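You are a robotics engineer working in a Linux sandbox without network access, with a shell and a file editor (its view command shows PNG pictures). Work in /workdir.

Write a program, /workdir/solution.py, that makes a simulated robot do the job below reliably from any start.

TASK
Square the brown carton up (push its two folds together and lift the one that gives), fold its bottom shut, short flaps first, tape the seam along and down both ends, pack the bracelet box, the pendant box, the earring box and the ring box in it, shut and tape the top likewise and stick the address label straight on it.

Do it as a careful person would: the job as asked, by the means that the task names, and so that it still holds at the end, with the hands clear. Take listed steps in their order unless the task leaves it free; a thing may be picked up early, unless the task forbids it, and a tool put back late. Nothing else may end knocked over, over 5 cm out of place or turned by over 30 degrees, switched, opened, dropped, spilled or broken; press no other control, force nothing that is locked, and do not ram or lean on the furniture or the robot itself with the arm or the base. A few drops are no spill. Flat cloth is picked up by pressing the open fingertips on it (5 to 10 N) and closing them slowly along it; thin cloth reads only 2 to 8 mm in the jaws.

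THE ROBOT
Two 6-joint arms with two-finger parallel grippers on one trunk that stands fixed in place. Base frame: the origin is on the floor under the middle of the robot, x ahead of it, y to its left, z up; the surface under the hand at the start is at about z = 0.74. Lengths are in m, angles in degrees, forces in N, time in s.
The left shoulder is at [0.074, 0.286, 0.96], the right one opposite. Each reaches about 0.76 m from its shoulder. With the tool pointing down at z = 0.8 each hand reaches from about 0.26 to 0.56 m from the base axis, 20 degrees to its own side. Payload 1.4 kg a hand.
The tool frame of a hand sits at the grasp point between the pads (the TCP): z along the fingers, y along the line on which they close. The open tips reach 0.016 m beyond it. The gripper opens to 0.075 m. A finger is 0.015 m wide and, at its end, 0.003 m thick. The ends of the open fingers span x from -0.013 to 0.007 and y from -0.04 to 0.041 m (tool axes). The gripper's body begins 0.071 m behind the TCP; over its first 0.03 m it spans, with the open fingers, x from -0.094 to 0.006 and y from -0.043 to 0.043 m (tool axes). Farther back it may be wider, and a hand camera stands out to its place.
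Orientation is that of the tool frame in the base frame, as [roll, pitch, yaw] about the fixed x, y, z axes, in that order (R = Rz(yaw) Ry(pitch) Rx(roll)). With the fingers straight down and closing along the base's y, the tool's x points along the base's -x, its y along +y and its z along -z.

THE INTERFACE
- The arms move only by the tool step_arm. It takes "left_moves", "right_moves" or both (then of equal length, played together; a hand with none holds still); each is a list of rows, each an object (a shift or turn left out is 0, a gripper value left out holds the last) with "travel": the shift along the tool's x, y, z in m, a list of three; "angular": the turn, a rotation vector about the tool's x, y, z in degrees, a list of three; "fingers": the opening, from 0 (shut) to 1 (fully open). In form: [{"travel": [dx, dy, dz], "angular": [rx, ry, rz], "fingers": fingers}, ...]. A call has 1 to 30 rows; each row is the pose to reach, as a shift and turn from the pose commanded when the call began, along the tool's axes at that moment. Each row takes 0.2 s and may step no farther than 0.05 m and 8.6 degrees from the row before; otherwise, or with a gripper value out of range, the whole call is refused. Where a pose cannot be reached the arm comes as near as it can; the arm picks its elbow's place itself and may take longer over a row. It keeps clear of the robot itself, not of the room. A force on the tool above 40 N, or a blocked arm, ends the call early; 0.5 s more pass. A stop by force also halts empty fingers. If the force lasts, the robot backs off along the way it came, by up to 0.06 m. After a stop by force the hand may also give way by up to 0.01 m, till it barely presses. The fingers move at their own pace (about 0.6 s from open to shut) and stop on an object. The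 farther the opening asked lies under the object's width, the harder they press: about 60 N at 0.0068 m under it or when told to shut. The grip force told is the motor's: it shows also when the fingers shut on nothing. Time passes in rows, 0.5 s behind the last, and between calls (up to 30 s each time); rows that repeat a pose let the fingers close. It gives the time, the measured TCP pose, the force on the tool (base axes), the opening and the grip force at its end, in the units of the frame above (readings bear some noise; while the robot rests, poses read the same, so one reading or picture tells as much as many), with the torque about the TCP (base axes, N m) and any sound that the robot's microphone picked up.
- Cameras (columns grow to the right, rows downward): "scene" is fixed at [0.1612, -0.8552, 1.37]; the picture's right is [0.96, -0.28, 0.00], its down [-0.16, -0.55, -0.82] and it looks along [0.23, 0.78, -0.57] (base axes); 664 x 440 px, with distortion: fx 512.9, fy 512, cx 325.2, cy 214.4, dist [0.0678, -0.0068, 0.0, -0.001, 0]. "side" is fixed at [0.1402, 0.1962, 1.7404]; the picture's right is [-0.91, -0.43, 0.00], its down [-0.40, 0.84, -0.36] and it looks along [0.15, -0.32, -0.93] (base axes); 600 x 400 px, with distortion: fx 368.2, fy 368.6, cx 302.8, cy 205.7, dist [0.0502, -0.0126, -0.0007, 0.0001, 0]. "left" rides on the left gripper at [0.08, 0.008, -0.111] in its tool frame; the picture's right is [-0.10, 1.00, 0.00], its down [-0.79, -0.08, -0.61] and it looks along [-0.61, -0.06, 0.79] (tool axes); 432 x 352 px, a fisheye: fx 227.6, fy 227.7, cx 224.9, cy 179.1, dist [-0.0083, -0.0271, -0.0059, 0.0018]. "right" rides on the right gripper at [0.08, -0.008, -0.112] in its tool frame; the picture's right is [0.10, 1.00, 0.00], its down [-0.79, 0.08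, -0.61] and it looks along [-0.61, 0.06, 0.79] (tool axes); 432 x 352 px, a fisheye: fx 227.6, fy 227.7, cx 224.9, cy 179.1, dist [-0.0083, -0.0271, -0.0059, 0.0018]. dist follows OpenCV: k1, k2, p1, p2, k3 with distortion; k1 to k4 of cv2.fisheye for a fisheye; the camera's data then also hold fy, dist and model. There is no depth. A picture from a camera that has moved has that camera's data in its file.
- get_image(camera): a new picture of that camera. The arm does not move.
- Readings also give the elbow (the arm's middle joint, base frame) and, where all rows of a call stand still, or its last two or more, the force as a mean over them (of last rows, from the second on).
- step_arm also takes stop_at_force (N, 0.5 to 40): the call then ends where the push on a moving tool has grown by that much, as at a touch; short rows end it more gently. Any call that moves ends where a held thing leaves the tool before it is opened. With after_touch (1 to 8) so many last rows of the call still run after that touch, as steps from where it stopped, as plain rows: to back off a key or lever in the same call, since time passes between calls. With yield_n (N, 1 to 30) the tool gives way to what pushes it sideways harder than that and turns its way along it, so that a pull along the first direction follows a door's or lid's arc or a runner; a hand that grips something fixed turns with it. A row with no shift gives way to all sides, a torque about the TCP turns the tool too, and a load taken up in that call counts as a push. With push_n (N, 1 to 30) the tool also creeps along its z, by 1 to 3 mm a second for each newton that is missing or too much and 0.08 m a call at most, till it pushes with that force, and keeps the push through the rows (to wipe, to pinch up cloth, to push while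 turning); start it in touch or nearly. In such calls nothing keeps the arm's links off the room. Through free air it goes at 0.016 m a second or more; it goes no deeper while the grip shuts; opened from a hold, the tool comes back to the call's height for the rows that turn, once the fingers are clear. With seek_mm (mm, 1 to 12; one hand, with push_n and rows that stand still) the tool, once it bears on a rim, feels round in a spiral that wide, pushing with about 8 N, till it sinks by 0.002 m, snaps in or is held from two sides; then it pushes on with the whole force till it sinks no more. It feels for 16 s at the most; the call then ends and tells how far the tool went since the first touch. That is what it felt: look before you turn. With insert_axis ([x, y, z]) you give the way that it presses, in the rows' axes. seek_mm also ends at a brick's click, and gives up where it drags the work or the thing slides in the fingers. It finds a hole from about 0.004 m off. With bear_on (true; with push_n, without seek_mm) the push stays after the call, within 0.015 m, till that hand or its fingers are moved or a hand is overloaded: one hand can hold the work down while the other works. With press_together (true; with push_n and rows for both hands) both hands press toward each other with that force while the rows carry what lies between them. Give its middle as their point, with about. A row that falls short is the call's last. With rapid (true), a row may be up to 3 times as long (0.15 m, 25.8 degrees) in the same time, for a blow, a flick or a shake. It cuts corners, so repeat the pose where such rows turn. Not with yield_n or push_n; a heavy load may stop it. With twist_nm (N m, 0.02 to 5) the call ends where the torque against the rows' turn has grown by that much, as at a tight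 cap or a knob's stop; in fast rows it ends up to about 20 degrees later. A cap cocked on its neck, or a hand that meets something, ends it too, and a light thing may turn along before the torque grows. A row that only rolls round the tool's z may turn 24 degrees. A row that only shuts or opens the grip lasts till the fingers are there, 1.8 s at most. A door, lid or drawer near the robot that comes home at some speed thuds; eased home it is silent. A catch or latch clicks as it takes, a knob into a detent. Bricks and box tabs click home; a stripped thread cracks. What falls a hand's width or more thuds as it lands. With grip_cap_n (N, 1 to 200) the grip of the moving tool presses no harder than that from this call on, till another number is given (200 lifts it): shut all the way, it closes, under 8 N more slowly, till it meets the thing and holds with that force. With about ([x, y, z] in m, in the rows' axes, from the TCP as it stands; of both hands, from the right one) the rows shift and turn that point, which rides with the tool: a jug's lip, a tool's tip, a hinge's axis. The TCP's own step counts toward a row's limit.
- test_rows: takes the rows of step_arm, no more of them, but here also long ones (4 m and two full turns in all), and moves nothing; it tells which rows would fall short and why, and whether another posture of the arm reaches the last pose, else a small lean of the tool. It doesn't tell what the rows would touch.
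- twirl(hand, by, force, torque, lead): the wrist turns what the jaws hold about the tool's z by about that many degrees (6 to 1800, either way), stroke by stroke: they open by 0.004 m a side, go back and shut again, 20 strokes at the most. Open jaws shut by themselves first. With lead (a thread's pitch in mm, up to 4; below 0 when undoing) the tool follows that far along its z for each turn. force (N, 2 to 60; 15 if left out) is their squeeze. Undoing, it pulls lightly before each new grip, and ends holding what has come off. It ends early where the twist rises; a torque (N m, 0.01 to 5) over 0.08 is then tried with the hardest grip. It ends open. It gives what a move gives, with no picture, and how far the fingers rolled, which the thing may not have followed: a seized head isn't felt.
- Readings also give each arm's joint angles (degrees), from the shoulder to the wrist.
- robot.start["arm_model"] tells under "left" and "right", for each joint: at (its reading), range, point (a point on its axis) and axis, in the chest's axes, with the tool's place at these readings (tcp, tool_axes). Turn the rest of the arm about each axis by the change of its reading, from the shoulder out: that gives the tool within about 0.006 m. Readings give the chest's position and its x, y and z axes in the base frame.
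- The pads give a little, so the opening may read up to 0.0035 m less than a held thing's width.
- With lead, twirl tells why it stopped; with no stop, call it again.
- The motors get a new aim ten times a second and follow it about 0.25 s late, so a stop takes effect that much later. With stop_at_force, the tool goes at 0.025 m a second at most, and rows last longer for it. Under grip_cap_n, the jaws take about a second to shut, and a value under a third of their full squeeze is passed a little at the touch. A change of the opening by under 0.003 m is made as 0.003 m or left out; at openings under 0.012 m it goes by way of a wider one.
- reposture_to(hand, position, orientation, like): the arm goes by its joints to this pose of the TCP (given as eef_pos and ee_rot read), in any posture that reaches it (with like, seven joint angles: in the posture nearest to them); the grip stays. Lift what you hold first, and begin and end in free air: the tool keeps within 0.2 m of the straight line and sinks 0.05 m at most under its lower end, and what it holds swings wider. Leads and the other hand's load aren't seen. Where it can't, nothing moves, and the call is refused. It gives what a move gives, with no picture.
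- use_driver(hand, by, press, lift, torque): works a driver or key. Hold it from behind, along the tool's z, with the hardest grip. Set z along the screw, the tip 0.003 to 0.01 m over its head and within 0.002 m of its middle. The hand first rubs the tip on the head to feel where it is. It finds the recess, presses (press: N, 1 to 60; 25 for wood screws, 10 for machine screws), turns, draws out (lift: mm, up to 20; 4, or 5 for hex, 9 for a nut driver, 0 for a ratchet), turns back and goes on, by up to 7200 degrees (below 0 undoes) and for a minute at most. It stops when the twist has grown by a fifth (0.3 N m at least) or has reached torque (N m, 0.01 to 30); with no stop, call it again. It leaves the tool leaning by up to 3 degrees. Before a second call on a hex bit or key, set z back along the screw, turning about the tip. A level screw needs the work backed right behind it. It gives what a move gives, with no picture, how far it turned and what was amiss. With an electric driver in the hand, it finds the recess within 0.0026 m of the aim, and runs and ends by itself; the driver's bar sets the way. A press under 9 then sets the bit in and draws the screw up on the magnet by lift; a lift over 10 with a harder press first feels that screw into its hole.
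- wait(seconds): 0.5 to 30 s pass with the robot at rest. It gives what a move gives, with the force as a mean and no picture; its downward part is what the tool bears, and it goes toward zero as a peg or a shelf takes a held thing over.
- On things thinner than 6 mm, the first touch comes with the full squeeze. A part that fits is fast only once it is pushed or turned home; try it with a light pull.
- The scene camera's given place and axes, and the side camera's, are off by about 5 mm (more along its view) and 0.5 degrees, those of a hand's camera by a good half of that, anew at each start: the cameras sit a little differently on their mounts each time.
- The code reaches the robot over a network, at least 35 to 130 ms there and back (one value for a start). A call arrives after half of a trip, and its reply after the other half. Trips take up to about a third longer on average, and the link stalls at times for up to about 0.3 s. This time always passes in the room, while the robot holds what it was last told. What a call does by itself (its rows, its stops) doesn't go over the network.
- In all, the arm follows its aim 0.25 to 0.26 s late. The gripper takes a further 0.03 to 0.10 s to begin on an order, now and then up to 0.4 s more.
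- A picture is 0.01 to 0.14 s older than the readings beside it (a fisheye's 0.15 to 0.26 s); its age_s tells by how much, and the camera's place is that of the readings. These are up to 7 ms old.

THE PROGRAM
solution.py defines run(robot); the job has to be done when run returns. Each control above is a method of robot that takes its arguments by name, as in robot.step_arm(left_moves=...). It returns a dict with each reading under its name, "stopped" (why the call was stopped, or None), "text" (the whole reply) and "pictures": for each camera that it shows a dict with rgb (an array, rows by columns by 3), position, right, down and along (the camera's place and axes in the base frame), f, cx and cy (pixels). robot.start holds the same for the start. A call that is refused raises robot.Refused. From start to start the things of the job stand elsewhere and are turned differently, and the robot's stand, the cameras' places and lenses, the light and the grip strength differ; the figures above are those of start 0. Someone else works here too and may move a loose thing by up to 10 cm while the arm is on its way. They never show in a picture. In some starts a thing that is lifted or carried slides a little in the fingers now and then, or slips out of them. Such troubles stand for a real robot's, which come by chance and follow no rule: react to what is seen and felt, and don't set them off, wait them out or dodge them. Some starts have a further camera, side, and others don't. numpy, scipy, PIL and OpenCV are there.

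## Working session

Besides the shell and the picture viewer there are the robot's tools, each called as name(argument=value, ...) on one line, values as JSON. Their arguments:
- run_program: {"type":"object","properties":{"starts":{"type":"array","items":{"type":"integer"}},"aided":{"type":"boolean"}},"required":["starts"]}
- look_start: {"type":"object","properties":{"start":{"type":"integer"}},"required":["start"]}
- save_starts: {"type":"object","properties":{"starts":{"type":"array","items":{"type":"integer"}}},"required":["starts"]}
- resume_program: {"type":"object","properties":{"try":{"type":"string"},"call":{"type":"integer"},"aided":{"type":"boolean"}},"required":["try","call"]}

Start 0 reads:
time: 0.0
left_eef_pos: [0.266, 0.0443, 0.9568]
left_ee_rot: [-178.9, -0.2, 179.2]
left_ft_force: [-0.4, -0.3, 0.0]
left_moment: [0.03, 0.03, 0.0]
left_grip_width: 0.0749
left_finger_force: 0.1
left_joint angles: [45.3, 18.5, 0.0, 88.4, 72.6, 89.1, 44.5]
left_elbow: [0.133, 0.226, 1.2099]
right_eef_pos: [0.3292, -0.2164, 0.9527]
right_ee_rot: [179.4, -0.2, -179.4]
right_ft_force: [-0.8, -0.6, 0.7]
right_moment: [-0.02, -0.02, -0.03]
right_grip_width: 0.0749
right_finger_force: 0.1
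right_joint angles: [14.7, 11.6, 0.0, 98.0, 70.4, 89.4, 14.1]
right_elbow: [0.1311, -0.281, 1.2191]
chest position: [0.0, 0.0, 0.96]
chest axes: [[1.0, -0.0002, 0.0], [0.0002, 1.0, 0.0], [0.0, 0.0, 1.0]]
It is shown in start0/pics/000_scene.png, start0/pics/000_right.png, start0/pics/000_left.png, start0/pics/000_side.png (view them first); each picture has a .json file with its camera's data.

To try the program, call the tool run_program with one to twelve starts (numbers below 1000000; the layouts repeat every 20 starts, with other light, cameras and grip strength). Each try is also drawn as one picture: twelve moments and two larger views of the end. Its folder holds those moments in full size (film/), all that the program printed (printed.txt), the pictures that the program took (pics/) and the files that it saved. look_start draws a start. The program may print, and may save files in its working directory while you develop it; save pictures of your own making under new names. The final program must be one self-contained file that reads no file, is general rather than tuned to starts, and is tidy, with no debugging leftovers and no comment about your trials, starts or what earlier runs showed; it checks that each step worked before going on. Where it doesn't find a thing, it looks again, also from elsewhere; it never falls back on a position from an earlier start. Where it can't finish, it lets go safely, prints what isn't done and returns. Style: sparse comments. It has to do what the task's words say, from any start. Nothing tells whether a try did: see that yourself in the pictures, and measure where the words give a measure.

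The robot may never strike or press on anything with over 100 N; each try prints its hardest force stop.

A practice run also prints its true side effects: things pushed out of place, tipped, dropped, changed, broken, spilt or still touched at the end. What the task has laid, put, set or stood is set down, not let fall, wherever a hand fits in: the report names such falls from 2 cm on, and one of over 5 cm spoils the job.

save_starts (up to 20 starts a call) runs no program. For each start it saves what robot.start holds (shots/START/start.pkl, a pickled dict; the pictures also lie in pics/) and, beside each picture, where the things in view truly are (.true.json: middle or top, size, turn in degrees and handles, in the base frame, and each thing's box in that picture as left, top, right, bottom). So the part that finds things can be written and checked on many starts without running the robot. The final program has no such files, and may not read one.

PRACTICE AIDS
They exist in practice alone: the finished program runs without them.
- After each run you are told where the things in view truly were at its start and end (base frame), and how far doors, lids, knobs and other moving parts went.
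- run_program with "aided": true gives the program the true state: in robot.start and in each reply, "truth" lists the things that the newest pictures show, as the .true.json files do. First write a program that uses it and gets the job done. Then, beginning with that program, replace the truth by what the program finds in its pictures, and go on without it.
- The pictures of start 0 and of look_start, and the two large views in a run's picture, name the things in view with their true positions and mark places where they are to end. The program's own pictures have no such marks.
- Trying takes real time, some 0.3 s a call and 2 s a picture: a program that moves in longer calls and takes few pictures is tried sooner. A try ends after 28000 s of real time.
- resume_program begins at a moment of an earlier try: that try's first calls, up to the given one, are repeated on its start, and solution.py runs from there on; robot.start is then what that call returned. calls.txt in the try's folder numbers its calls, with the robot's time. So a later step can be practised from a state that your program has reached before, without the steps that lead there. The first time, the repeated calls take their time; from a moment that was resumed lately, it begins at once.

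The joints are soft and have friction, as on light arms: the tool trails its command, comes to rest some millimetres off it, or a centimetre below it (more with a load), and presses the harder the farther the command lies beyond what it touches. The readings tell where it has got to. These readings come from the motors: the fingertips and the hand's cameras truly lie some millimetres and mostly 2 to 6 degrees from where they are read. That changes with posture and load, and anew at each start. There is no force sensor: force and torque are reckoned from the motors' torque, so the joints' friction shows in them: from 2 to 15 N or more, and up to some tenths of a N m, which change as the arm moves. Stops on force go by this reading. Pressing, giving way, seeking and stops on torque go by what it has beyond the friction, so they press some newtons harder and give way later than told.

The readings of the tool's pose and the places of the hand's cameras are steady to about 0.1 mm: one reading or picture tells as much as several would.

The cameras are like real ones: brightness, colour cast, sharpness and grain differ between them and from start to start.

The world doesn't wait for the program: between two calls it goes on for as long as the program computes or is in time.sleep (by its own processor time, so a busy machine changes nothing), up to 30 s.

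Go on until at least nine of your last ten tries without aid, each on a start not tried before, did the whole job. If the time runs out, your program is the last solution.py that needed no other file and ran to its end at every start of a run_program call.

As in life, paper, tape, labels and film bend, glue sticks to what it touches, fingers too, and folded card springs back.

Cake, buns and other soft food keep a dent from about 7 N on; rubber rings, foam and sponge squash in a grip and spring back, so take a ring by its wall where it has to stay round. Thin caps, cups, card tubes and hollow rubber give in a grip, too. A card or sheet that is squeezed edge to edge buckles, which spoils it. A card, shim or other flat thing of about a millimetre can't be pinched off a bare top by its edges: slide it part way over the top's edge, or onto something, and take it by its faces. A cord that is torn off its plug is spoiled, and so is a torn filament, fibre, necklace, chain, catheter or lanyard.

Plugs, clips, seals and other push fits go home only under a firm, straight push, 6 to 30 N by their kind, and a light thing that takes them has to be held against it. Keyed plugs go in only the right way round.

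```bash
cd /workdir; ls -laR . | head -50; nproc; free -g; python3 -c "import cv2, scipy, numpy; print(cv2.__version__, scipy.__version__, numpy.__version__)"
```

```text
.:
total 16
drwxr-xr-x  4 agent agent 4096 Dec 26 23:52 .
drwxr-xr-x 22 root  root  4096 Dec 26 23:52 ..
drwxr-xr-x  2 agent agent 4096 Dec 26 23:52 pics
drwxr-xr-x  3 agent agent 4096 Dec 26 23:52 start0

./pics:
total 8
drwxr-xr-x 2 agent agent 4096 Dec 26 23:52 .
drwxr-xr-x 4 agent agent 4096 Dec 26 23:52 ..

./start0:
total 12
drwxr-xr-x 3 agent agent 4096 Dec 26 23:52 .
drwxr-xr-x 4 agent agent 4096 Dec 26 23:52 ..
drwxr-xr-x 2 agent agent 4096 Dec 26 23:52 pics

./start0/pics:
total 1196
drwxr-xr-x 2 agent agent   4096 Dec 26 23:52 .
drwxr-xr-x 3 agent agent   4096 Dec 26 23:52 ..
-rw-r--r-- 1 agent agent    277 Jan  1  1970 000_left.json
-rw-r--r-- 1 agent agent 212554 Jan  1  1970 000_left.png
-rw-r--r-- 1 agent agent    274 Jan  1  1970 000_right.json
-rw-r--r-- 1 agent agent 194046 Jan  1  1970 000_right.png
-rw-r--r-- 1 agent agent    272 Jan  1  1970 000_scene.json
-rw-r--r-- 1 agent agent 474048 Jan  1  1970 000_scene.png
-rw-r--r-- 1 agent agent    278 Jan  1  1970 000_side.json
-rw-r--r-- 1 agent agent 314567 Jan  1  1970 000_side.png
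2
               total        used        free      shared  buff/cache   available
Mem:               3           0           3           0           0           3
Swap:              0           0           0
4.12.0 1.16.1 2.3.5
```

View /workdir/start0/pics/000_scene.png

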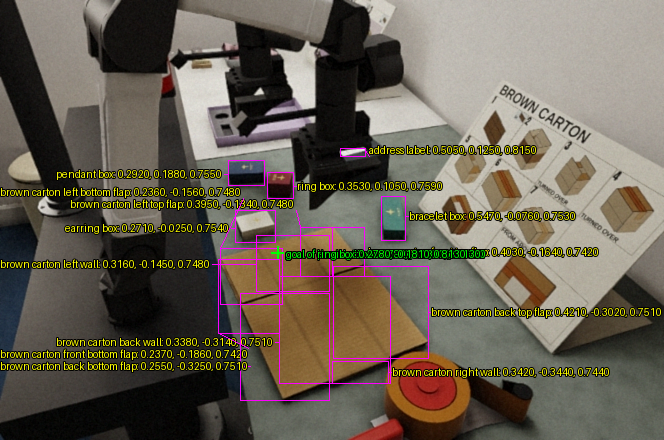

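View /workdir/start0/pics/000_side.png

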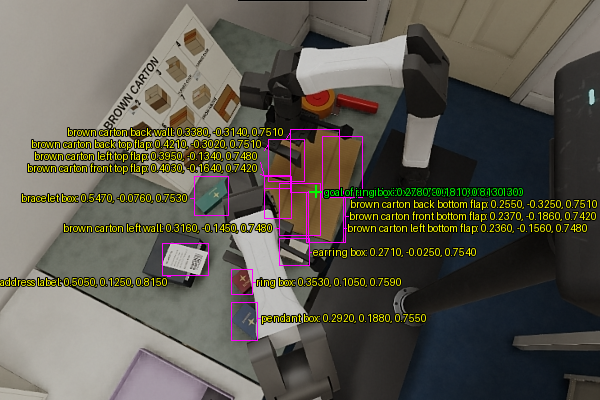

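View /workdir/start0/pics/000_left.png

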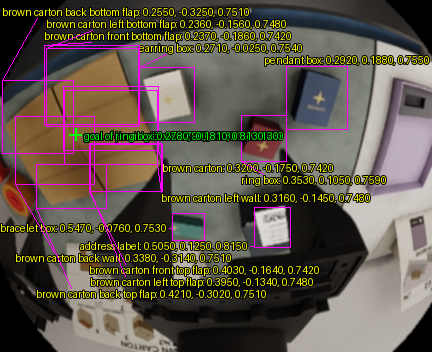

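View /workdir/start0/pics/000_right.png

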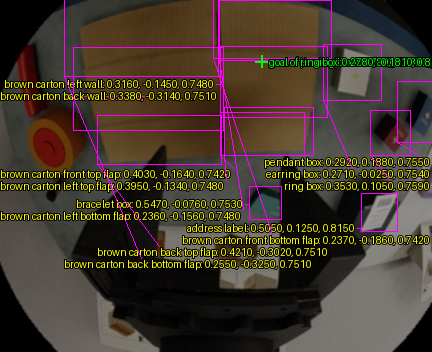

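save_starts(starts=[0,1,2,3,4,5,6,7,8,9,10,11,12,13,14,15,16,17,18,19])

```text
shots/0: start.pkl, pics/000_scene.true.json, pics/000_right.true.json, pics/000_left.true.json, pics/000_side.true.json
shots/1: start.pkl, pics/000_scene.true.json, pics/000_right.true.json, pics/000_left.true.json, pics/000_side.true.json
shots/2: start.pkl, pics/000_scene.true.json, pics/000_right.true.json, pics/000_left.true.json, pics/000_side.true.json
shots/3: start.pkl, pics/000_scene.true.json, pics/000_right.true.json, pics/000_left.true.json, pics/000_side.true.json
shots/4: start.pkl, pics/000_scene.true.json, pics/000_right.true.json, pics/000_left.true.json, pics/000_side.true.json
shots/5: start.pkl, pics/000_scene.true.json, pics/000_right.true.json, pics/000_left.true.json, pics/000_side.true.json
shots/6: start.pkl, pics/000_scene.true.json, pics/000_right.true.json, pics/000_left.true.json, pics/000_side.true.json
shots/7: start.pkl, pics/000_scene.true.json, pics/000_right.true.json, pics/000_left.true.json, pics/000_side.true.json
shots/8: start.pkl, pics/000_scene.true.json, pics/000_right.true.json, pics/000_left.true.json, pics/000_side.true.json
shots/9: start.pkl, pics/000_scene.true.json, pics/000_right.true.json, pics/000_left.true.json, pics/000_side.true.json
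shots/10: start.pkl, pics/000_scene.true.json, pics/000_right.true.json, pics/000_left.true.json, pics/000_side.true.json
shots/11: start.pkl, pics/000_scene.true.json, pics/000_right.true.json, pics/000_left.true.json, pics/000_side.true.json
shots/12: start.pkl, pics/000_scene.true.json, pics/000_right.true.json, pics/000_left.true.json, pics/000_side.true.json
shots/13: start.pkl, pics/000_scene.true.json, pics/000_right.true.json, pics/000_left.true.json, pics/000_side.true.json
shots/14: start.pkl, pics/000_scene.true.json, pics/000_right.true.json, pics/000_left.true.json, pics/000_side.true.json
shots/15: start.pkl, pics/000_scene.true.json, pics/000_right.true.json, pics/000_left.true.json, pics/000_side.true.json
shots/16: start.pkl, pics/000_scene.true.json, pics/000_right.true.json, pics/000_left.true.json, pics/000_side.true.json
shots/17: start.pkl, pics/000_scene.true.json, pics/000_right.true.json, pics/000_left.true.json, pics/000_side.true.json
shots/18: start.pkl, pics/000_scene.true.json, pics/000_right.true.json, pics/000_left.true.json, pics/000_side.true.json
shots/19: start.pkl, pics/000_scene.true.json, pics/000_right.true.json, pics/000_left.true.json, pics/000_side.true.json
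```

```bash
cd /workdir; cat start0/pics/*.json; ls -R shots | head -40
```

```text
{"position": [0.1862, 0.0549, 1.0676], "right": [0.1119, 0.9936, -0.0187], "down": [0.7897, -0.0774, 0.6086], "along": [0.6032, -0.083, -0.7932], "f": 227.6, "cx": 224.9, "cy": 179.1, "fy": 227.7, "dist": [-0.0083, -0.0271, -0.0059, 0.0018], "model": "fisheye", "age_s": 0.239}{"position": [0.2494, -0.2262, 1.0642], "right": [-0.1073, 0.9942, 0.011], "down": [0.7892, 0.0783, 0.609], "along": [0.6047, 0.0741, -0.793], "f": 227.6, "cx": 224.9, "cy": 179.1, "fy": 227.7, "dist": [-0.0083, -0.0271, -0.0059, 0.0018], "model": "fisheye", "age_s": 0.217}{"position": [0.1612, -0.8552, 1.37], "right": [0.9586, -0.2848, 0.0], "down": [-0.1635, -0.5505, -0.8187], "along": [0.2331, 0.7848, -0.5743], "f": 512.9, "cx": 325.2, "cy": 214.4, "fy": 512.0, "dist": [0.0678, -0.0068, 0.0, -0.001, 0], "model": "radial", "age_s": 0.102}{"position": [0.1402, 0.1962, 1.7404], "right": [-0.9051, -0.4252, 0.0], "down": [-0.3968, 0.8448, -0.3589], "along": [0.1526, -0.3248, -0.9334], "f": 368.2, "cx": 302.8, "cy": 205.7, "fy": 368.6, "dist": [0.0502, -0.0126, -0.0007, 0.0001, 0], "model": "radial", "age_s": 0.105}shots:
0
1
10
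11
12
13
14
15
16
17
18
19
2
3
4
5
6
7
8
9

shots/0:
pics
start.pkl

shots/0/pics:
000_left.json
000_left.png
000_left.true.json
000_right.json
000_right.png
000_right.true.json
000_scene.json
000_scene.png
000_scene.true.json
000_side.json
000_side.png
000_side.true.json
```

```bash
cd /workdir; python3 -c "
import pickle, json, numpy as np
s=pickle.load(open('shots/0/start.pkl','rb'))
for k,v in s.items():
    if k=='pictures':
        for c,p in v.items(): print(c,{a:(b.shape if a=='rgb' else b) for a,b in p.items()})
    else: print(k,':',v)
"; cat shots/0/pics/000_scene.true.json
```

```text
stopped : None
text : time: 0.0
left_eef_pos: [0.266, 0.0443, 0.9568]
left_ee_rot: [-178.9, -0.2, 179.2]
left_ft_force: [-0.4, -0.3, 0.0]
left_moment: [0.03, 0.03, 0.0]
left_grip_width: 0.0749
left_finger_force: 0.1
left_joint angles: [45.3, 18.5, 0.0, 88.4, 72.6, 89.1, 44.5]
left_elbow: [0.133, 0.226, 1.2099]
right_eef_pos: [0.3292, -0.2164, 0.9527]
right_ee_rot: [179.4, -0.2, -179.4]
right_ft_force: [-0.8, -0.6, 0.7]
right_moment: [-0.02, -0.02, -0.03]
right_grip_width: 0.0749
right_finger_force: 0.1
right_joint angles: [14.7, 11.6, 0.0, 98.0, 70.4, 89.4, 14.1]
right_elbow: [0.1311, -0.281, 1.2191]
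chest position: [0.0, 0.0, 0.96]
chest axes: [[1.0, -0.0002, 0.0], [0.0002, 1.0, 0.0], [0.0, 0.0, 1.0]]
time : 0.0
left_eef_pos : [0.266, 0.0443, 0.9568]
left_ee_rot : [-178.9, -0.2, 179.2]
left_ft_force : [-0.4, -0.3, 0.0]
left_moment : [0.03, 0.03, 0.0]
left_grip_width : 0.0749
left_finger_force : 0.1
left_joint angles : [45.3, 18.5, 0.0, 88.4, 72.6, 89.1, 44.5]
left_elbow : [0.133, 0.226, 1.2099]
right_eef_pos : [0.3292, -0.2164, 0.9527]
right_ee_rot : [179.4, -0.2, -179.4]
right_ft_force : [-0.8, -0.6, 0.7]
right_moment : [-0.02, -0.02, -0.03]
right_grip_width : 0.0749
right_finger_force : 0.1
right_joint angles : [14.7, 11.6, 0.0, 98.0, 70.4, 89.4, 14.1]
right_elbow : [0.1311, -0.281, 1.2191]
chest position : [0.0, 0.0, 0.96]
chest axes : [[1.0, -0.0002, 0.0], [0.0002, 1.0, 0.0], [0.0, 0.0, 1.0]]
scene {'position': array([ 0.1612, -0.8552,  1.37  ]), 'right': array([ 0.9586, -0.2848,  0.    ]), 'down': array([-0.1635, -0.5505, -0.8187]), 'along': array([ 0.2331,  0.7848, -0.5743]), 'f': 512.9, 'cx': 325.2, 'cy': 214.4, 'fy': 512.0, 'dist': array([ 0.0678, -0.0068,  0.    , -0.001 ,  0.    ]), 'model': 'radial', 'age_s': 0.102, 'rgb': (440, 664, 3)}
right {'position': array([ 0.2494, -0.2262,  1.0642]), 'right': array([-0.1073,  0.9942,  0.011 ]), 'down': array([0.7892, 0.0783, 0.609 ]), 'along': array([ 0.6047,  0.0741, -0.793 ]), 'f': 227.6, 'cx': 224.9, 'cy': 179.1, 'fy': 227.7, 'dist': array([-0.0083, -0.0271, -0.0059,  0.0018]), 'model': 'fisheye', 'age_s': 0.217, 'rgb': (352, 432, 3)}
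left {'position': array([0.1862, 0.0549, 1.0676]), 'right': array([ 0.1119,  0.9936, -0.0187]), 'down': array([ 0.7897, -0.0774,  0.6086]), 'along': array([ 0.6032, -0.083 , -0.7932]), 'f': 227.6, 'cx': 224.9, 'cy': 179.1, 'fy': 227.7, 'dist': array([-0.0083, -0.0271, -0.0059,  0.0018]), 'model': 'fisheye', 'age_s': 0.239, 'rgb': (352, 432, 3)}
side {'position': array([0.1402, 0.1962, 1.7404]), 'right': array([-0.9051, -0.4252,  0.    ]), 'down': array([-0.3968,  0.8448, -0.3589]), 'along': array([ 0.1526, -0.3248, -0.9334]), 'f': 368.2, 'cx': 302.8, 'cy': 205.7, 'fy': 368.6, 'dist': array([ 0.0502, -0.0126, -0.0007,  0.0001,  0.    ]), 'model': 'radial', 'age_s': 0.105, 'rgb': (400, 600, 3)}
arm_model : {'left': {'at': [45.28, 18.47, 0.0, 88.37, 72.58, 89.08, 44.48], 'range': [[-148.0, 173.0], [-88.0, 118.0], [0.0, 0.0], [2.0, 175.0], [-88.0, 88.0], [2.0, 178.0], [-118.0, 118.0]], 'point': [[0.06, 0.3, -0.0409], [0.0741, 0.2858, 0.0], [0.0741, 0.2858, 0.0], [0.1329, 0.2263, 0.2504], [0.3101, 0.0473, 0.2368], [0.3385, 0.0188, 0.1632], [0.3105, 0.0462, 0.1276]], 'axis': [[0.0, 0.0, -1.0], [0.7106, 0.7036, 0.0], [0.0, 0.0, 0.0], [0.7106, 0.7036, 0.0], [0.7106, 0.7036, 0.0], [0.7036, -0.7106, 0.0102], [0.0042, 0.0185, 0.9998]], 'slides': [False, False, False, False, False, False, False], 'tcp': [0.266, 0.0444, -0.0032], 'tool_axes': [[-0.9999, 0.0141, 0.004], [0.014, 0.9997, -0.0186], [-0.0042, -0.0185, -0.9998]]}, 'right': {'at': [14.71, 11.65, 0.0, 97.97, 70.39, 89.39, 14.12], 'range': [[-148.0, 173.0], [-88.0, 118.0], [0.0, 0.0], [2.0, 175.0], [-88.0, 88.0], [2.0, 178.0], [-118.0, 118.0]], 'point': [[0.06, -0.3, -0.0409], [0.0793, -0.2949, 0.0], [0.0793, -0.2949, 0.0], [0.1309, -0.2814, 0.2586], [0.3736, -0.2177, 0.2328], [0.4118, -0.2077, 0.1588], [0.3735, -0.2173, 0.1235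]], 'axis': [[0.0, 0.0, 1.0], [-0.2539, 0.9672, 0.0], [0.0, 0.0, 0.0], [-0.2539, 0.9672, 0.0], [-0.2539, 0.9672, 0.0], [-0.9672, -0.2539, 0.0002], [-0.0029, 0.0103, -0.9999]], 'slides': [False, False, False, False, False, False, False], 'tcp': [0.3291, -0.2164, -0.0074], 'tool_axes': [[-0.9999, -0.0102, 0.0028], [-0.0102, 0.9999, 0.0103], [-0.0029, 0.0103, -0.9999]]}}
{"time_s": 0.0, "things": [{"name": "brown carton", "centre": [0.32, -0.175, 0.742], "size": [0.2, 0.096, 0.004], "yaw": -82.0, "tilt": 0, "foot_top_z": [0.74, 0.743]}, {"name": "bracelet box", "centre": [0.547, -0.076, 0.753], "size": [0.12, 0.042, 0.026], "yaw": 70.0, "tilt": 0, "foot_top_z": [0.74, 0.766], "box": [381, 196, 405, 240]}, {"name": "brown carton inside", "top": [0.278, -0.181, 0.813], "size": [0.188, 0.128], "yaw": -82.0}, {"name": "pendant box", "centre": [0.292, 0.188, 0.755], "size": [0.056, 0.08, 0.03], "yaw": 79.0, "tilt": 0, "foot_top_z": [0.74, 0.77], "box": [228, 160, 264, 185]}, {"name": "earring box", "centre": [0.271, -0.025, 0.754], "size": [0.052, 0.066, 0.028], "yaw": -85.0, "tilt": 0, "foot_top_z": [0.74, 0.768], "box": [235, 210, 275, 242]}, {"name": "ring box", "centre": [0.353, 0.105, 0.759], "size": [0.05, 0.05, 0.038], "yaw": -112.0, "tilt": 0, "foot_top_z": [0.74, 0.778], "box": [267, 172, 293, 198]}, {"name": "address label", "centre": [0.505, 0.125, 0.815], "size": [0.06, 0.1, 0.0], "yaw": -80.0, "tilt": 0, "foot_top_z": [0.814, 0.816], "box": [340, 148, 365, 156]}, {"name": "brown carton left wall", "centre": [0.316, -0.145, 0.748], "moves": "turns", "axis": [-0.99, -0.13, 0.0], "pivot": [0.325, -0.214, 0.749], "now": 2.0, "shut_open": [90.0, 0.0], "box": [256, 235, 329, 291]}, {"name": "brown carton back wall", "centre": [0.338, -0.314, 0.751], "moves": "turns", "axis":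 [-0.99, -0.13, 0.0], "pivot": [0.352, -0.413, 0.749], "now": 178.0, "shut_open": [90.0, 0.0], "box": [279, 276, 390, 383]}, {"name": "brown carton front top flap", "centre": [0.403, -0.164, 0.742], "handles": [[0.43, -0.16, 0.742]], "moves": "turns", "axis": [0.13, -0.99, 0.0], "pivot": [0.367, -0.168, 0.742], "now": 0.0, "shut_open": [90.0, 0.0], "box": [332, 227, 364, 276]}, {"name": "brown carton left top flap", "centre": [0.395, -0.134, 0.748], "handles": [[0.422, -0.131, 0.748]], "moves": "turns", "axis": [-0.13, 0.99, -0.03], "pivot": [0.359, -0.139, 0.748], "now": 0.0, "shut_open": [90.0, 0.0], "box": [300, 227, 364, 276]}, {"name": "brown carton front bottom flap", "centre": [0.237, -0.186, 0.742], "handles": [[0.205, -0.158, 0.742]], "moves": "turns", "axis": [-0.13, 0.99, 0.0], "pivot": [0.272, -0.181, 0.742], "now": 0.0, "shut_open": [90.0, 0.0], "box": [218, 259, 279, 333]}, {"name": "brown carton left bottom flap", "centre": [0.236, -0.156, 0.748], "handles": [[0.212, -0.181, 0.749]], "moves": "turns", "axis": [0.13, -0.99, 0.03], "pivot": [0.272, -0.151, 0.748], "now": 0.0, "shut_open": [90.0, 0.0], "box": [220, 248, 282, 304]}, {"name": "brown carton back top flap", "centre": [0.421, -0.302, 0.751], "handles": [[0.448, -0.299, 0.751]], "moves": "turns", "axis": [-0.13, 0.99, 0.0], "pivot": [0.386, -0.307, 0.751], "now": 0.0, "shut_open": [90.0, 0.0], "box": [333, 266, 428, 358]}, {"name": "brown carton back bottom flap", "centre": [0.255, -0.325, 0.751], "handles": [[0.232, -0.36, 0.751]], "moves": "turns", "axis": [0.13, -0.99, 0.0], "pivot": [0.291, -0.32, 0.751], "now": 0.0, "shut_open": [90.0, 0.0], "box": [240, 293, 329, 400]}, {"name": "brown carton right wall", "centre": [0.342, -0.344, 0.744], "moves": "turns", "axis": [-0.99, -0.13, 0.0], "pivot":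 [0.333, -0.274, 0.743], "now": 2.0, "shut_open": [90.0, 0.0], "box": [332, 361, 388, 383]}]}
```

```bash
cd /workdir; mkdir -p v; python3 -c "
import pickle, cv2, numpy as np
s=pickle.load(open('shots/0/start.pkl','rb'))
for c,p in s['pictures'].items():
    cv2.imwrite(f'v/s0_{c}.png', cv2.resize(p['rgb'][:,:,::-1],None,fx=2,fy=2,interpolation=cv2.INTER_CUBIC))
"
```

```text
(no output)
```

View /workdir/v/s0_scene.png

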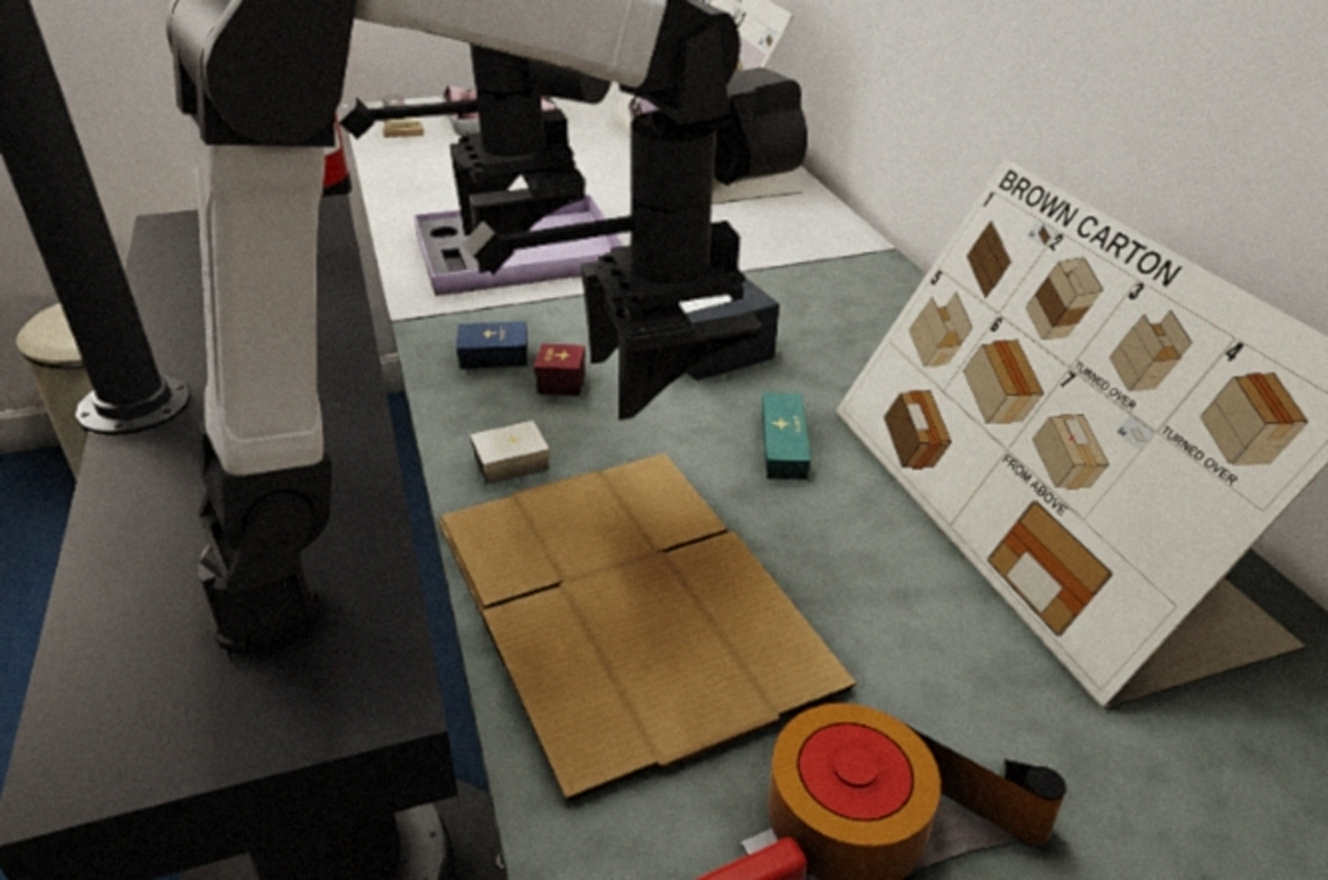

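```bash
cd /workdir; python3 -c "
import pickle, cv2, numpy as np
for cam,sz in (('scene',(498,330)),('side',(498,332))):
  for g in range(2):
    ims=[]
    for i in range(g*10,g*10+10):
        s=pickle.load(open(f'shots/{i}/start.pkl','rb'))
        im=cv2.resize(s['pictures'][cam]['rgb'][:,:,::-1],sz,interpolation=cv2.INTER_AREA) if cam in s['pictures'] else np.zeros((sz[1],sz[0],3),np.uint8)
        im=im.copy();cv2.putText(im,str(i),(5,25),0,0.9,(0,255,255),2)
        ims.append(im)
    ims+= [ims[0]*0]*2
    cv2.imwrite(f'v/all_{cam}{g}.png',np.vstack([np.hstack(ims[r*3:r*3+3]) for r in range(4)]))
for i in range(20):
    s=pickle.load(open(f'shots/{i}/start.pkl','rb'))
    print(i,list(s['pictures']),s['pictures']['scene']['position'],s['pictures']['scene']['along'],s['pictures']['scene']['rgb'].shape,s['pictures']['side']['position'],s['pictures']['left']['rgb'].shape,s['pictures']['left']['model'],s['pictures']['left']['f'],s['chest position'])
"
```

```text
0 ['scene', 'right', 'left', 'side'] [ 0.1612 -0.8552  1.37  ] [ 0.2331  0.7848 -0.5743] (440, 664, 3) [0.1402 0.1962 1.7404] (352, 432, 3) fisheye 227.6 [0.0, 0.0, 0.96]
1 ['scene', 'right', 'left', 'side'] [0.6555 0.5593 1.5886] [-0.2393 -0.5516 -0.799 ] (440, 664, 3) [0.1772 0.2806 2.1152] (352, 432, 3) fisheye 227.6 [0.0002, 0.0, 0.9601]
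2 ['scene', 'right', 'left', 'side'] [0.7209 0.3774 1.5609] [-0.4208 -0.4491 -0.7882] (440, 664, 3) [0.1614 0.2203 1.7532] (352, 432, 3) fisheye 227.6 [0.0, 0.0001, 0.96]
3 ['scene', 'right', 'left', 'side'] [ 0.1162 -0.6485  1.5596] [ 0.2735  0.607  -0.7461] (440, 664, 3) [0.1104 0.2757 1.7943] (352, 432, 3) fisheye 227.6 [-0.0, 0.0001, 0.96]
4 ['scene', 'right', 'left', 'side'] [0.0394 0.5128 1.6553] [ 0.3218 -0.6062 -0.7273] (440, 664, 3) [-0.0551  0.0185  2.1416] (352, 432, 3) fisheye 227.6 [-0.0, -0.0002, 0.96]
5 ['scene', 'right', 'left', 'side'] [ 0.2351 -0.7305  1.4446] [ 0.2866  0.6746 -0.6803] (440, 664, 3) [ 0.5394 -0.12    1.7959] (352, 432, 3) fisheye 227.6 [0.0002, -0.0001, 0.9598]
6 ['scene', 'right', 'left', 'side'] [ 0.3784 -0.7038  1.3892] [ 0.1239  0.7702 -0.6256] (440, 664, 3) [0.6739 0.1532 1.7224] (352, 432, 3) fisheye 227.6 [0.0, -0.0001, 0.9602]
7 ['scene', 'right', 'left', 'side'] [ 0.0689 -0.6643  1.5547] [ 0.3032  0.5625 -0.7692] (440, 664, 3) [ 0.0233 -0.0485  2.1395] (352, 432, 3) fisheye 227.6 [0.0, 0.0, 0.9601]
8 ['scene', 'right', 'left', 'side'] [ 0.0742 -0.8953  1.8356] [ 0.2633  0.6076 -0.7493] (440, 664, 3) [0.1428 0.2327 1.8259] (352, 432, 3) fisheye 227.6 [-0.0, -0.0001, 0.9601]
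9 ['scene', 'right', 'left', 'side'] [ 0.2062 -0.4934  1.6001] [ 0.2926  0.4999 -0.8151] (440, 664, 3) [ 0.5471 -0.0204  1.7662] (352, 432, 3) fisheye 227.6 [0.0, 0.0001, 0.96]
10 ['scene', 'right', 'left', 'side'] [ 0.0076 -0.7296  1.4806] [ 0.3772  0.6016 -0.7041] (440, 664, 3) [ 0.1585 -0.0335  1.7829] (352, 432, 3) fisheye 227.6 [-0.0002, 0.0001, 0.9599]
11 ['scene', 'right', 'left', 'side'] [0.1514 0.5658 1.6948] [ 0.1783 -0.5449 -0.8193] (440, 664, 3) [ 0.2232 -0.0336  1.8879] (352, 432, 3) fisheye 227.6 [-0.0, -0.0, 0.9601]
12 ['scene', 'right', 'left', 'side'] [ 0.1357 -0.6213  1.4971] [ 0.2806  0.6571 -0.6997] (440, 664, 3) [0.1545 0.2837 1.8064] (352, 432, 3) fisheye 227.6 [0.0, 0.0001, 0.9601]
13 ['scene', 'right', 'left', 'side'] [0.1378 0.6282 1.5021] [ 0.2283 -0.6681 -0.7082] (440, 664, 3) [0.5211 0.0268 1.768 ] (352, 432, 3) fisheye 227.6 [-0.0001, -0.0, 0.9599]
14 ['scene', 'right', 'left', 'side'] [-0.0357 -0.9983  1.6364] [ 0.3353  0.6682 -0.6642] (440, 664, 3) [0.1139 0.1474 1.7831] (352, 432, 3) fisheye 227.6 [-0.0001, 0.0001, 0.9601]
15 ['scene', 'right', 'left', 'side'] [0.6706 0.5816 1.6468] [-0.31   -0.5715 -0.7598] (440, 664, 3) [0.0343 0.0636 1.8055] (352, 432, 3) fisheye 227.6 [0.0, -0.0002, 0.9599]
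16 ['scene', 'right', 'left', 'side'] [ 0.0282 -0.8259  1.3752] [ 0.3587  0.7375 -0.5721] (440, 664, 3) [ 0.218  -0.1834  1.8145] (352, 432, 3) fisheye 227.6 [-0.0001, 0.0002, 0.96]
17 ['scene', 'right', 'left', 'side'] [-0.0677 -0.9636  1.6137] [ 0.4174  0.661  -0.6236] (440, 664, 3) [0.1885 0.2853 1.8564] (352, 432, 3) fisheye 227.6 [0.0, 0.0, 0.9601]
18 ['scene', 'right', 'left', 'side'] [ 0.0884 -0.679   1.4398] [ 0.2603  0.7055 -0.6591] (440, 664, 3) [ 0.214  -0.0406  1.7758] (352, 432, 3) fisheye 227.6 [-0.0001, -0.0, 0.9602]
19 ['scene', 'right', 'left', 'side'] [0.1975 0.5549 1.6923] [ 0.1822 -0.5106 -0.8403] (440, 664, 3) [0.1703 0.0627 2.2044] (352, 432, 3) fisheye 227.6 [-0.0001, 0.0002, 0.96]
```

View /workdir/v/all_scene0.png

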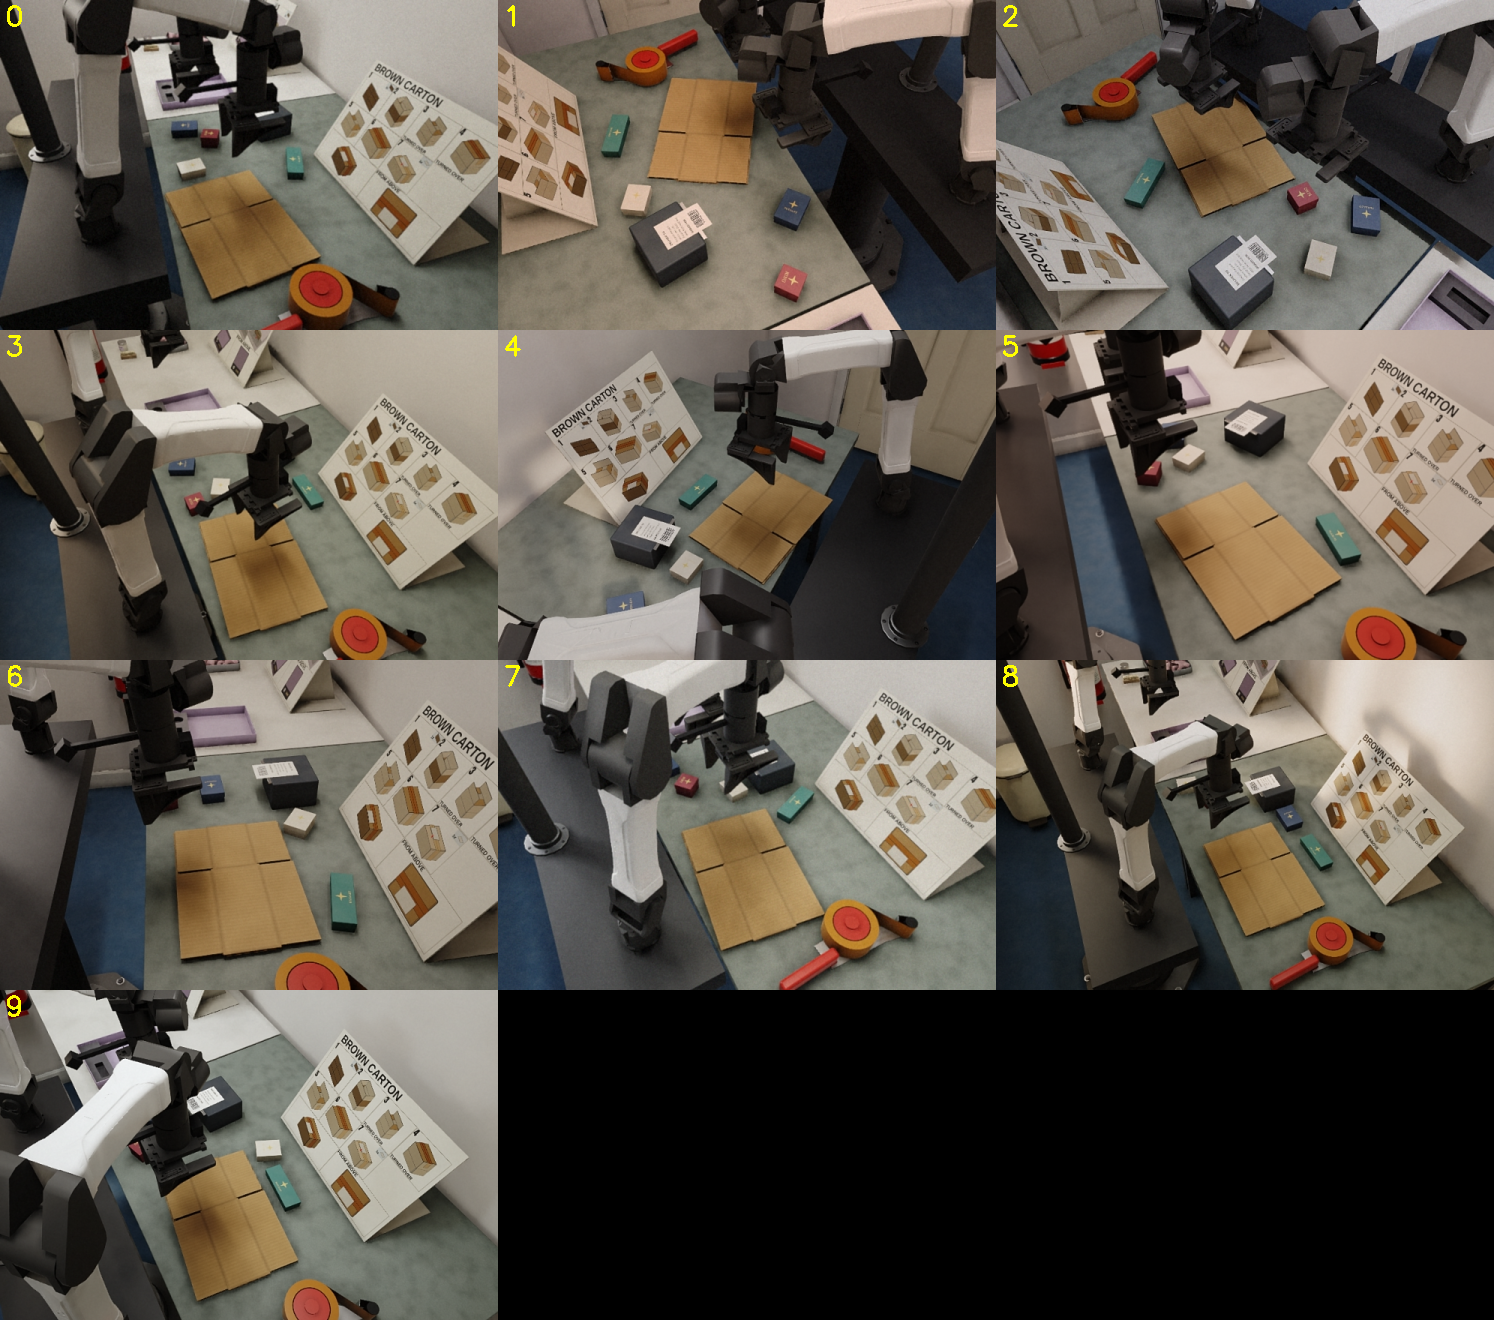

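View /workdir/v/all_side0.png

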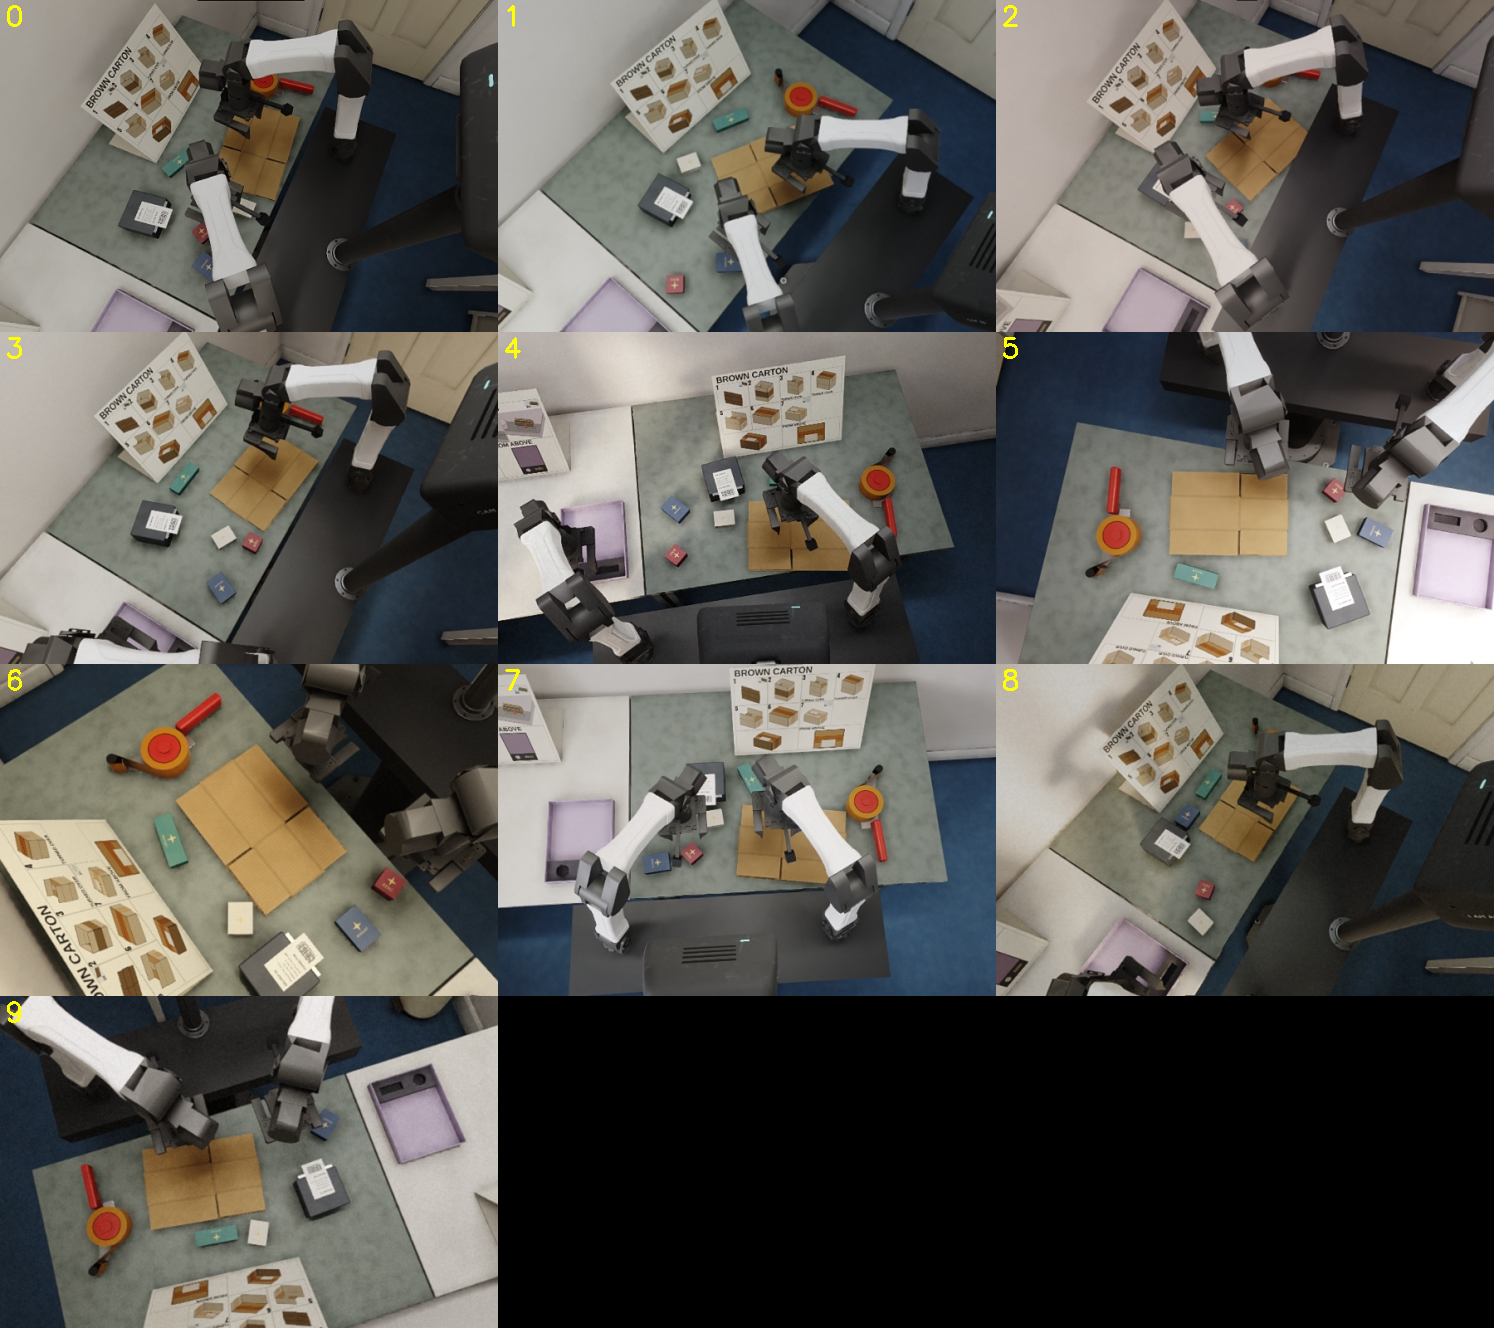

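```bash
cd /workdir; python3 -c "
import pickle, json, numpy as np, glob
names=set()
for i in range(20):
    T={}
    for f in glob.glob(f'shots/{i}/pics/*.true.json'):
        for t in json.load(open(f))['things']: T[t['name']]=t
    names|=set(T)
    s=pickle.load(open(f'shots/{i}/start.pkl','rb'))
    print('--',i, s['left_eef_pos'], s['right_eef_pos'])
    print('  ', ' | '.join(f\"{n.split()[-1 if 'box' not in n else 0]} {T[n]['centre'][:2]} {T[n].get('yaw')}\" for n in T if 'centre' in T[n] and 'wall' not in n and 'flap' not in n), T['brown carton']['size'], T['brown carton']['centre'][2], [T[n]['now'] for n in T if 'now' in T[n] and 'wall' in n])
print(names)
"
```

```text
-- 0 [0.266, 0.0443, 0.9568] [0.3292, -0.2164, 0.9527]
   carton [0.32, -0.175] -82.0 | bracelet [0.547, -0.076] 70.0 | pendant [0.292, 0.188] 79.0 | earring [0.271, -0.025] -85.0 | ring [0.353, 0.105] -112.0 | label [0.505, 0.125] -80.0 [0.2, 0.096, 0.004] 0.742 [2.0, 178.0, 2.0]
-- 1 [0.317, 0.096, 0.9548] [0.3032, -0.1367, 0.9534]
   carton [0.479, -0.097] -118.0 | bracelet [0.665, -0.213] 64.0 | pendant [0.36, 0.153] 131.0 | earring [0.668, -0.007] 151.0 | ring [0.441, 0.302] 41.0 | label [0.598, 0.128] -79.0 | feeder [0.631, 0.135] -79.0 [0.2, 0.096, 0.004] 0.742 [178.0, 2.0]
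-- 2 [0.2993, 0.1504, 0.9908] [0.312, -0.1169, 0.9534]
   carton [0.318, -0.079] -108.0 | bracelet [0.496, -0.176] 27.0 | pendant [0.208, 0.223] -54.0 | earring [0.356, 0.223] -62.0 | ring [0.274, 0.103] -108.0 | label [0.485, 0.142] -94.0 | feeder [0.518, 0.14] -94.0 [0.2, 0.096, 0.004] 0.742 [2.0, 178.0]
-- 3 [0.2863, 0.4276, 1.0053] [0.3123, -0.2429, 0.9523]
   carton [0.355, -0.157] -97.0 | bracelet [0.587, -0.077] -92.0 | pendant [0.275, 0.18] 67.0 | earring [0.352, 0.04] -28.0 | ring [0.262, 0.01] -89.0 | label [0.529, 0.102] -71.0 [0.2, 0.096, 0.004] 0.742 [178.0, 2.0, 2.0]
-- 4 [0.2805, 0.4356, 0.9511] [0.2991, -0.1472, 0.9995]
   carton [0.361, -0.134] -99.0 | bracelet [0.549, -0.197] -97.0 | pendant [0.496, 0.187] -48.0 | earring [0.439, 0.031] -3.0 | ring [0.339, 0.198] 134.0 | label [0.534, 0.011] -83.0 | care [0.425, 0.455] -90.0 [0.2, 0.096, 0.004] 0.742 [2.0, 178.0]
-- 5 [0.3105, 0.1179, 0.9827] [0.2984, -0.1469, 1.0086]Traceback (most recent call last):
  File "<string>", line 11, in <module>
    print('  ', ' | '.join(f"{n.split()[-1 if 'box' not in n else 0]} {T[n]['centre'][:2]} {T[n].get('yaw')}" for n in T if 'centre' in T[n] and 'wall' not in n and 'flap' not in n), T['brown carton']['size'], T['brown carton']['centre'][2], [T[n]['now'] for n in T if 'now' in T[n] and 'wall' in n])
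                                                                                                                                                                                       ~^^^^^^^^^^^^^^^^
KeyError: 'brown carton'
```

```bash
cd /workdir; python3 -c "
import pickle, cv2, numpy as np
s=pickle.load(open('shots/5/start.pkl','rb'))
im=s['pictures']['scene']['rgb'][:,:,::-1]
a=cv2.resize(im[20:360,400:664],None,fx=4,fy=4,interpolation=cv2.INTER_CUBIC)
cv2.imwrite('v/board.png',a)
"
```

```text
(no output)
```

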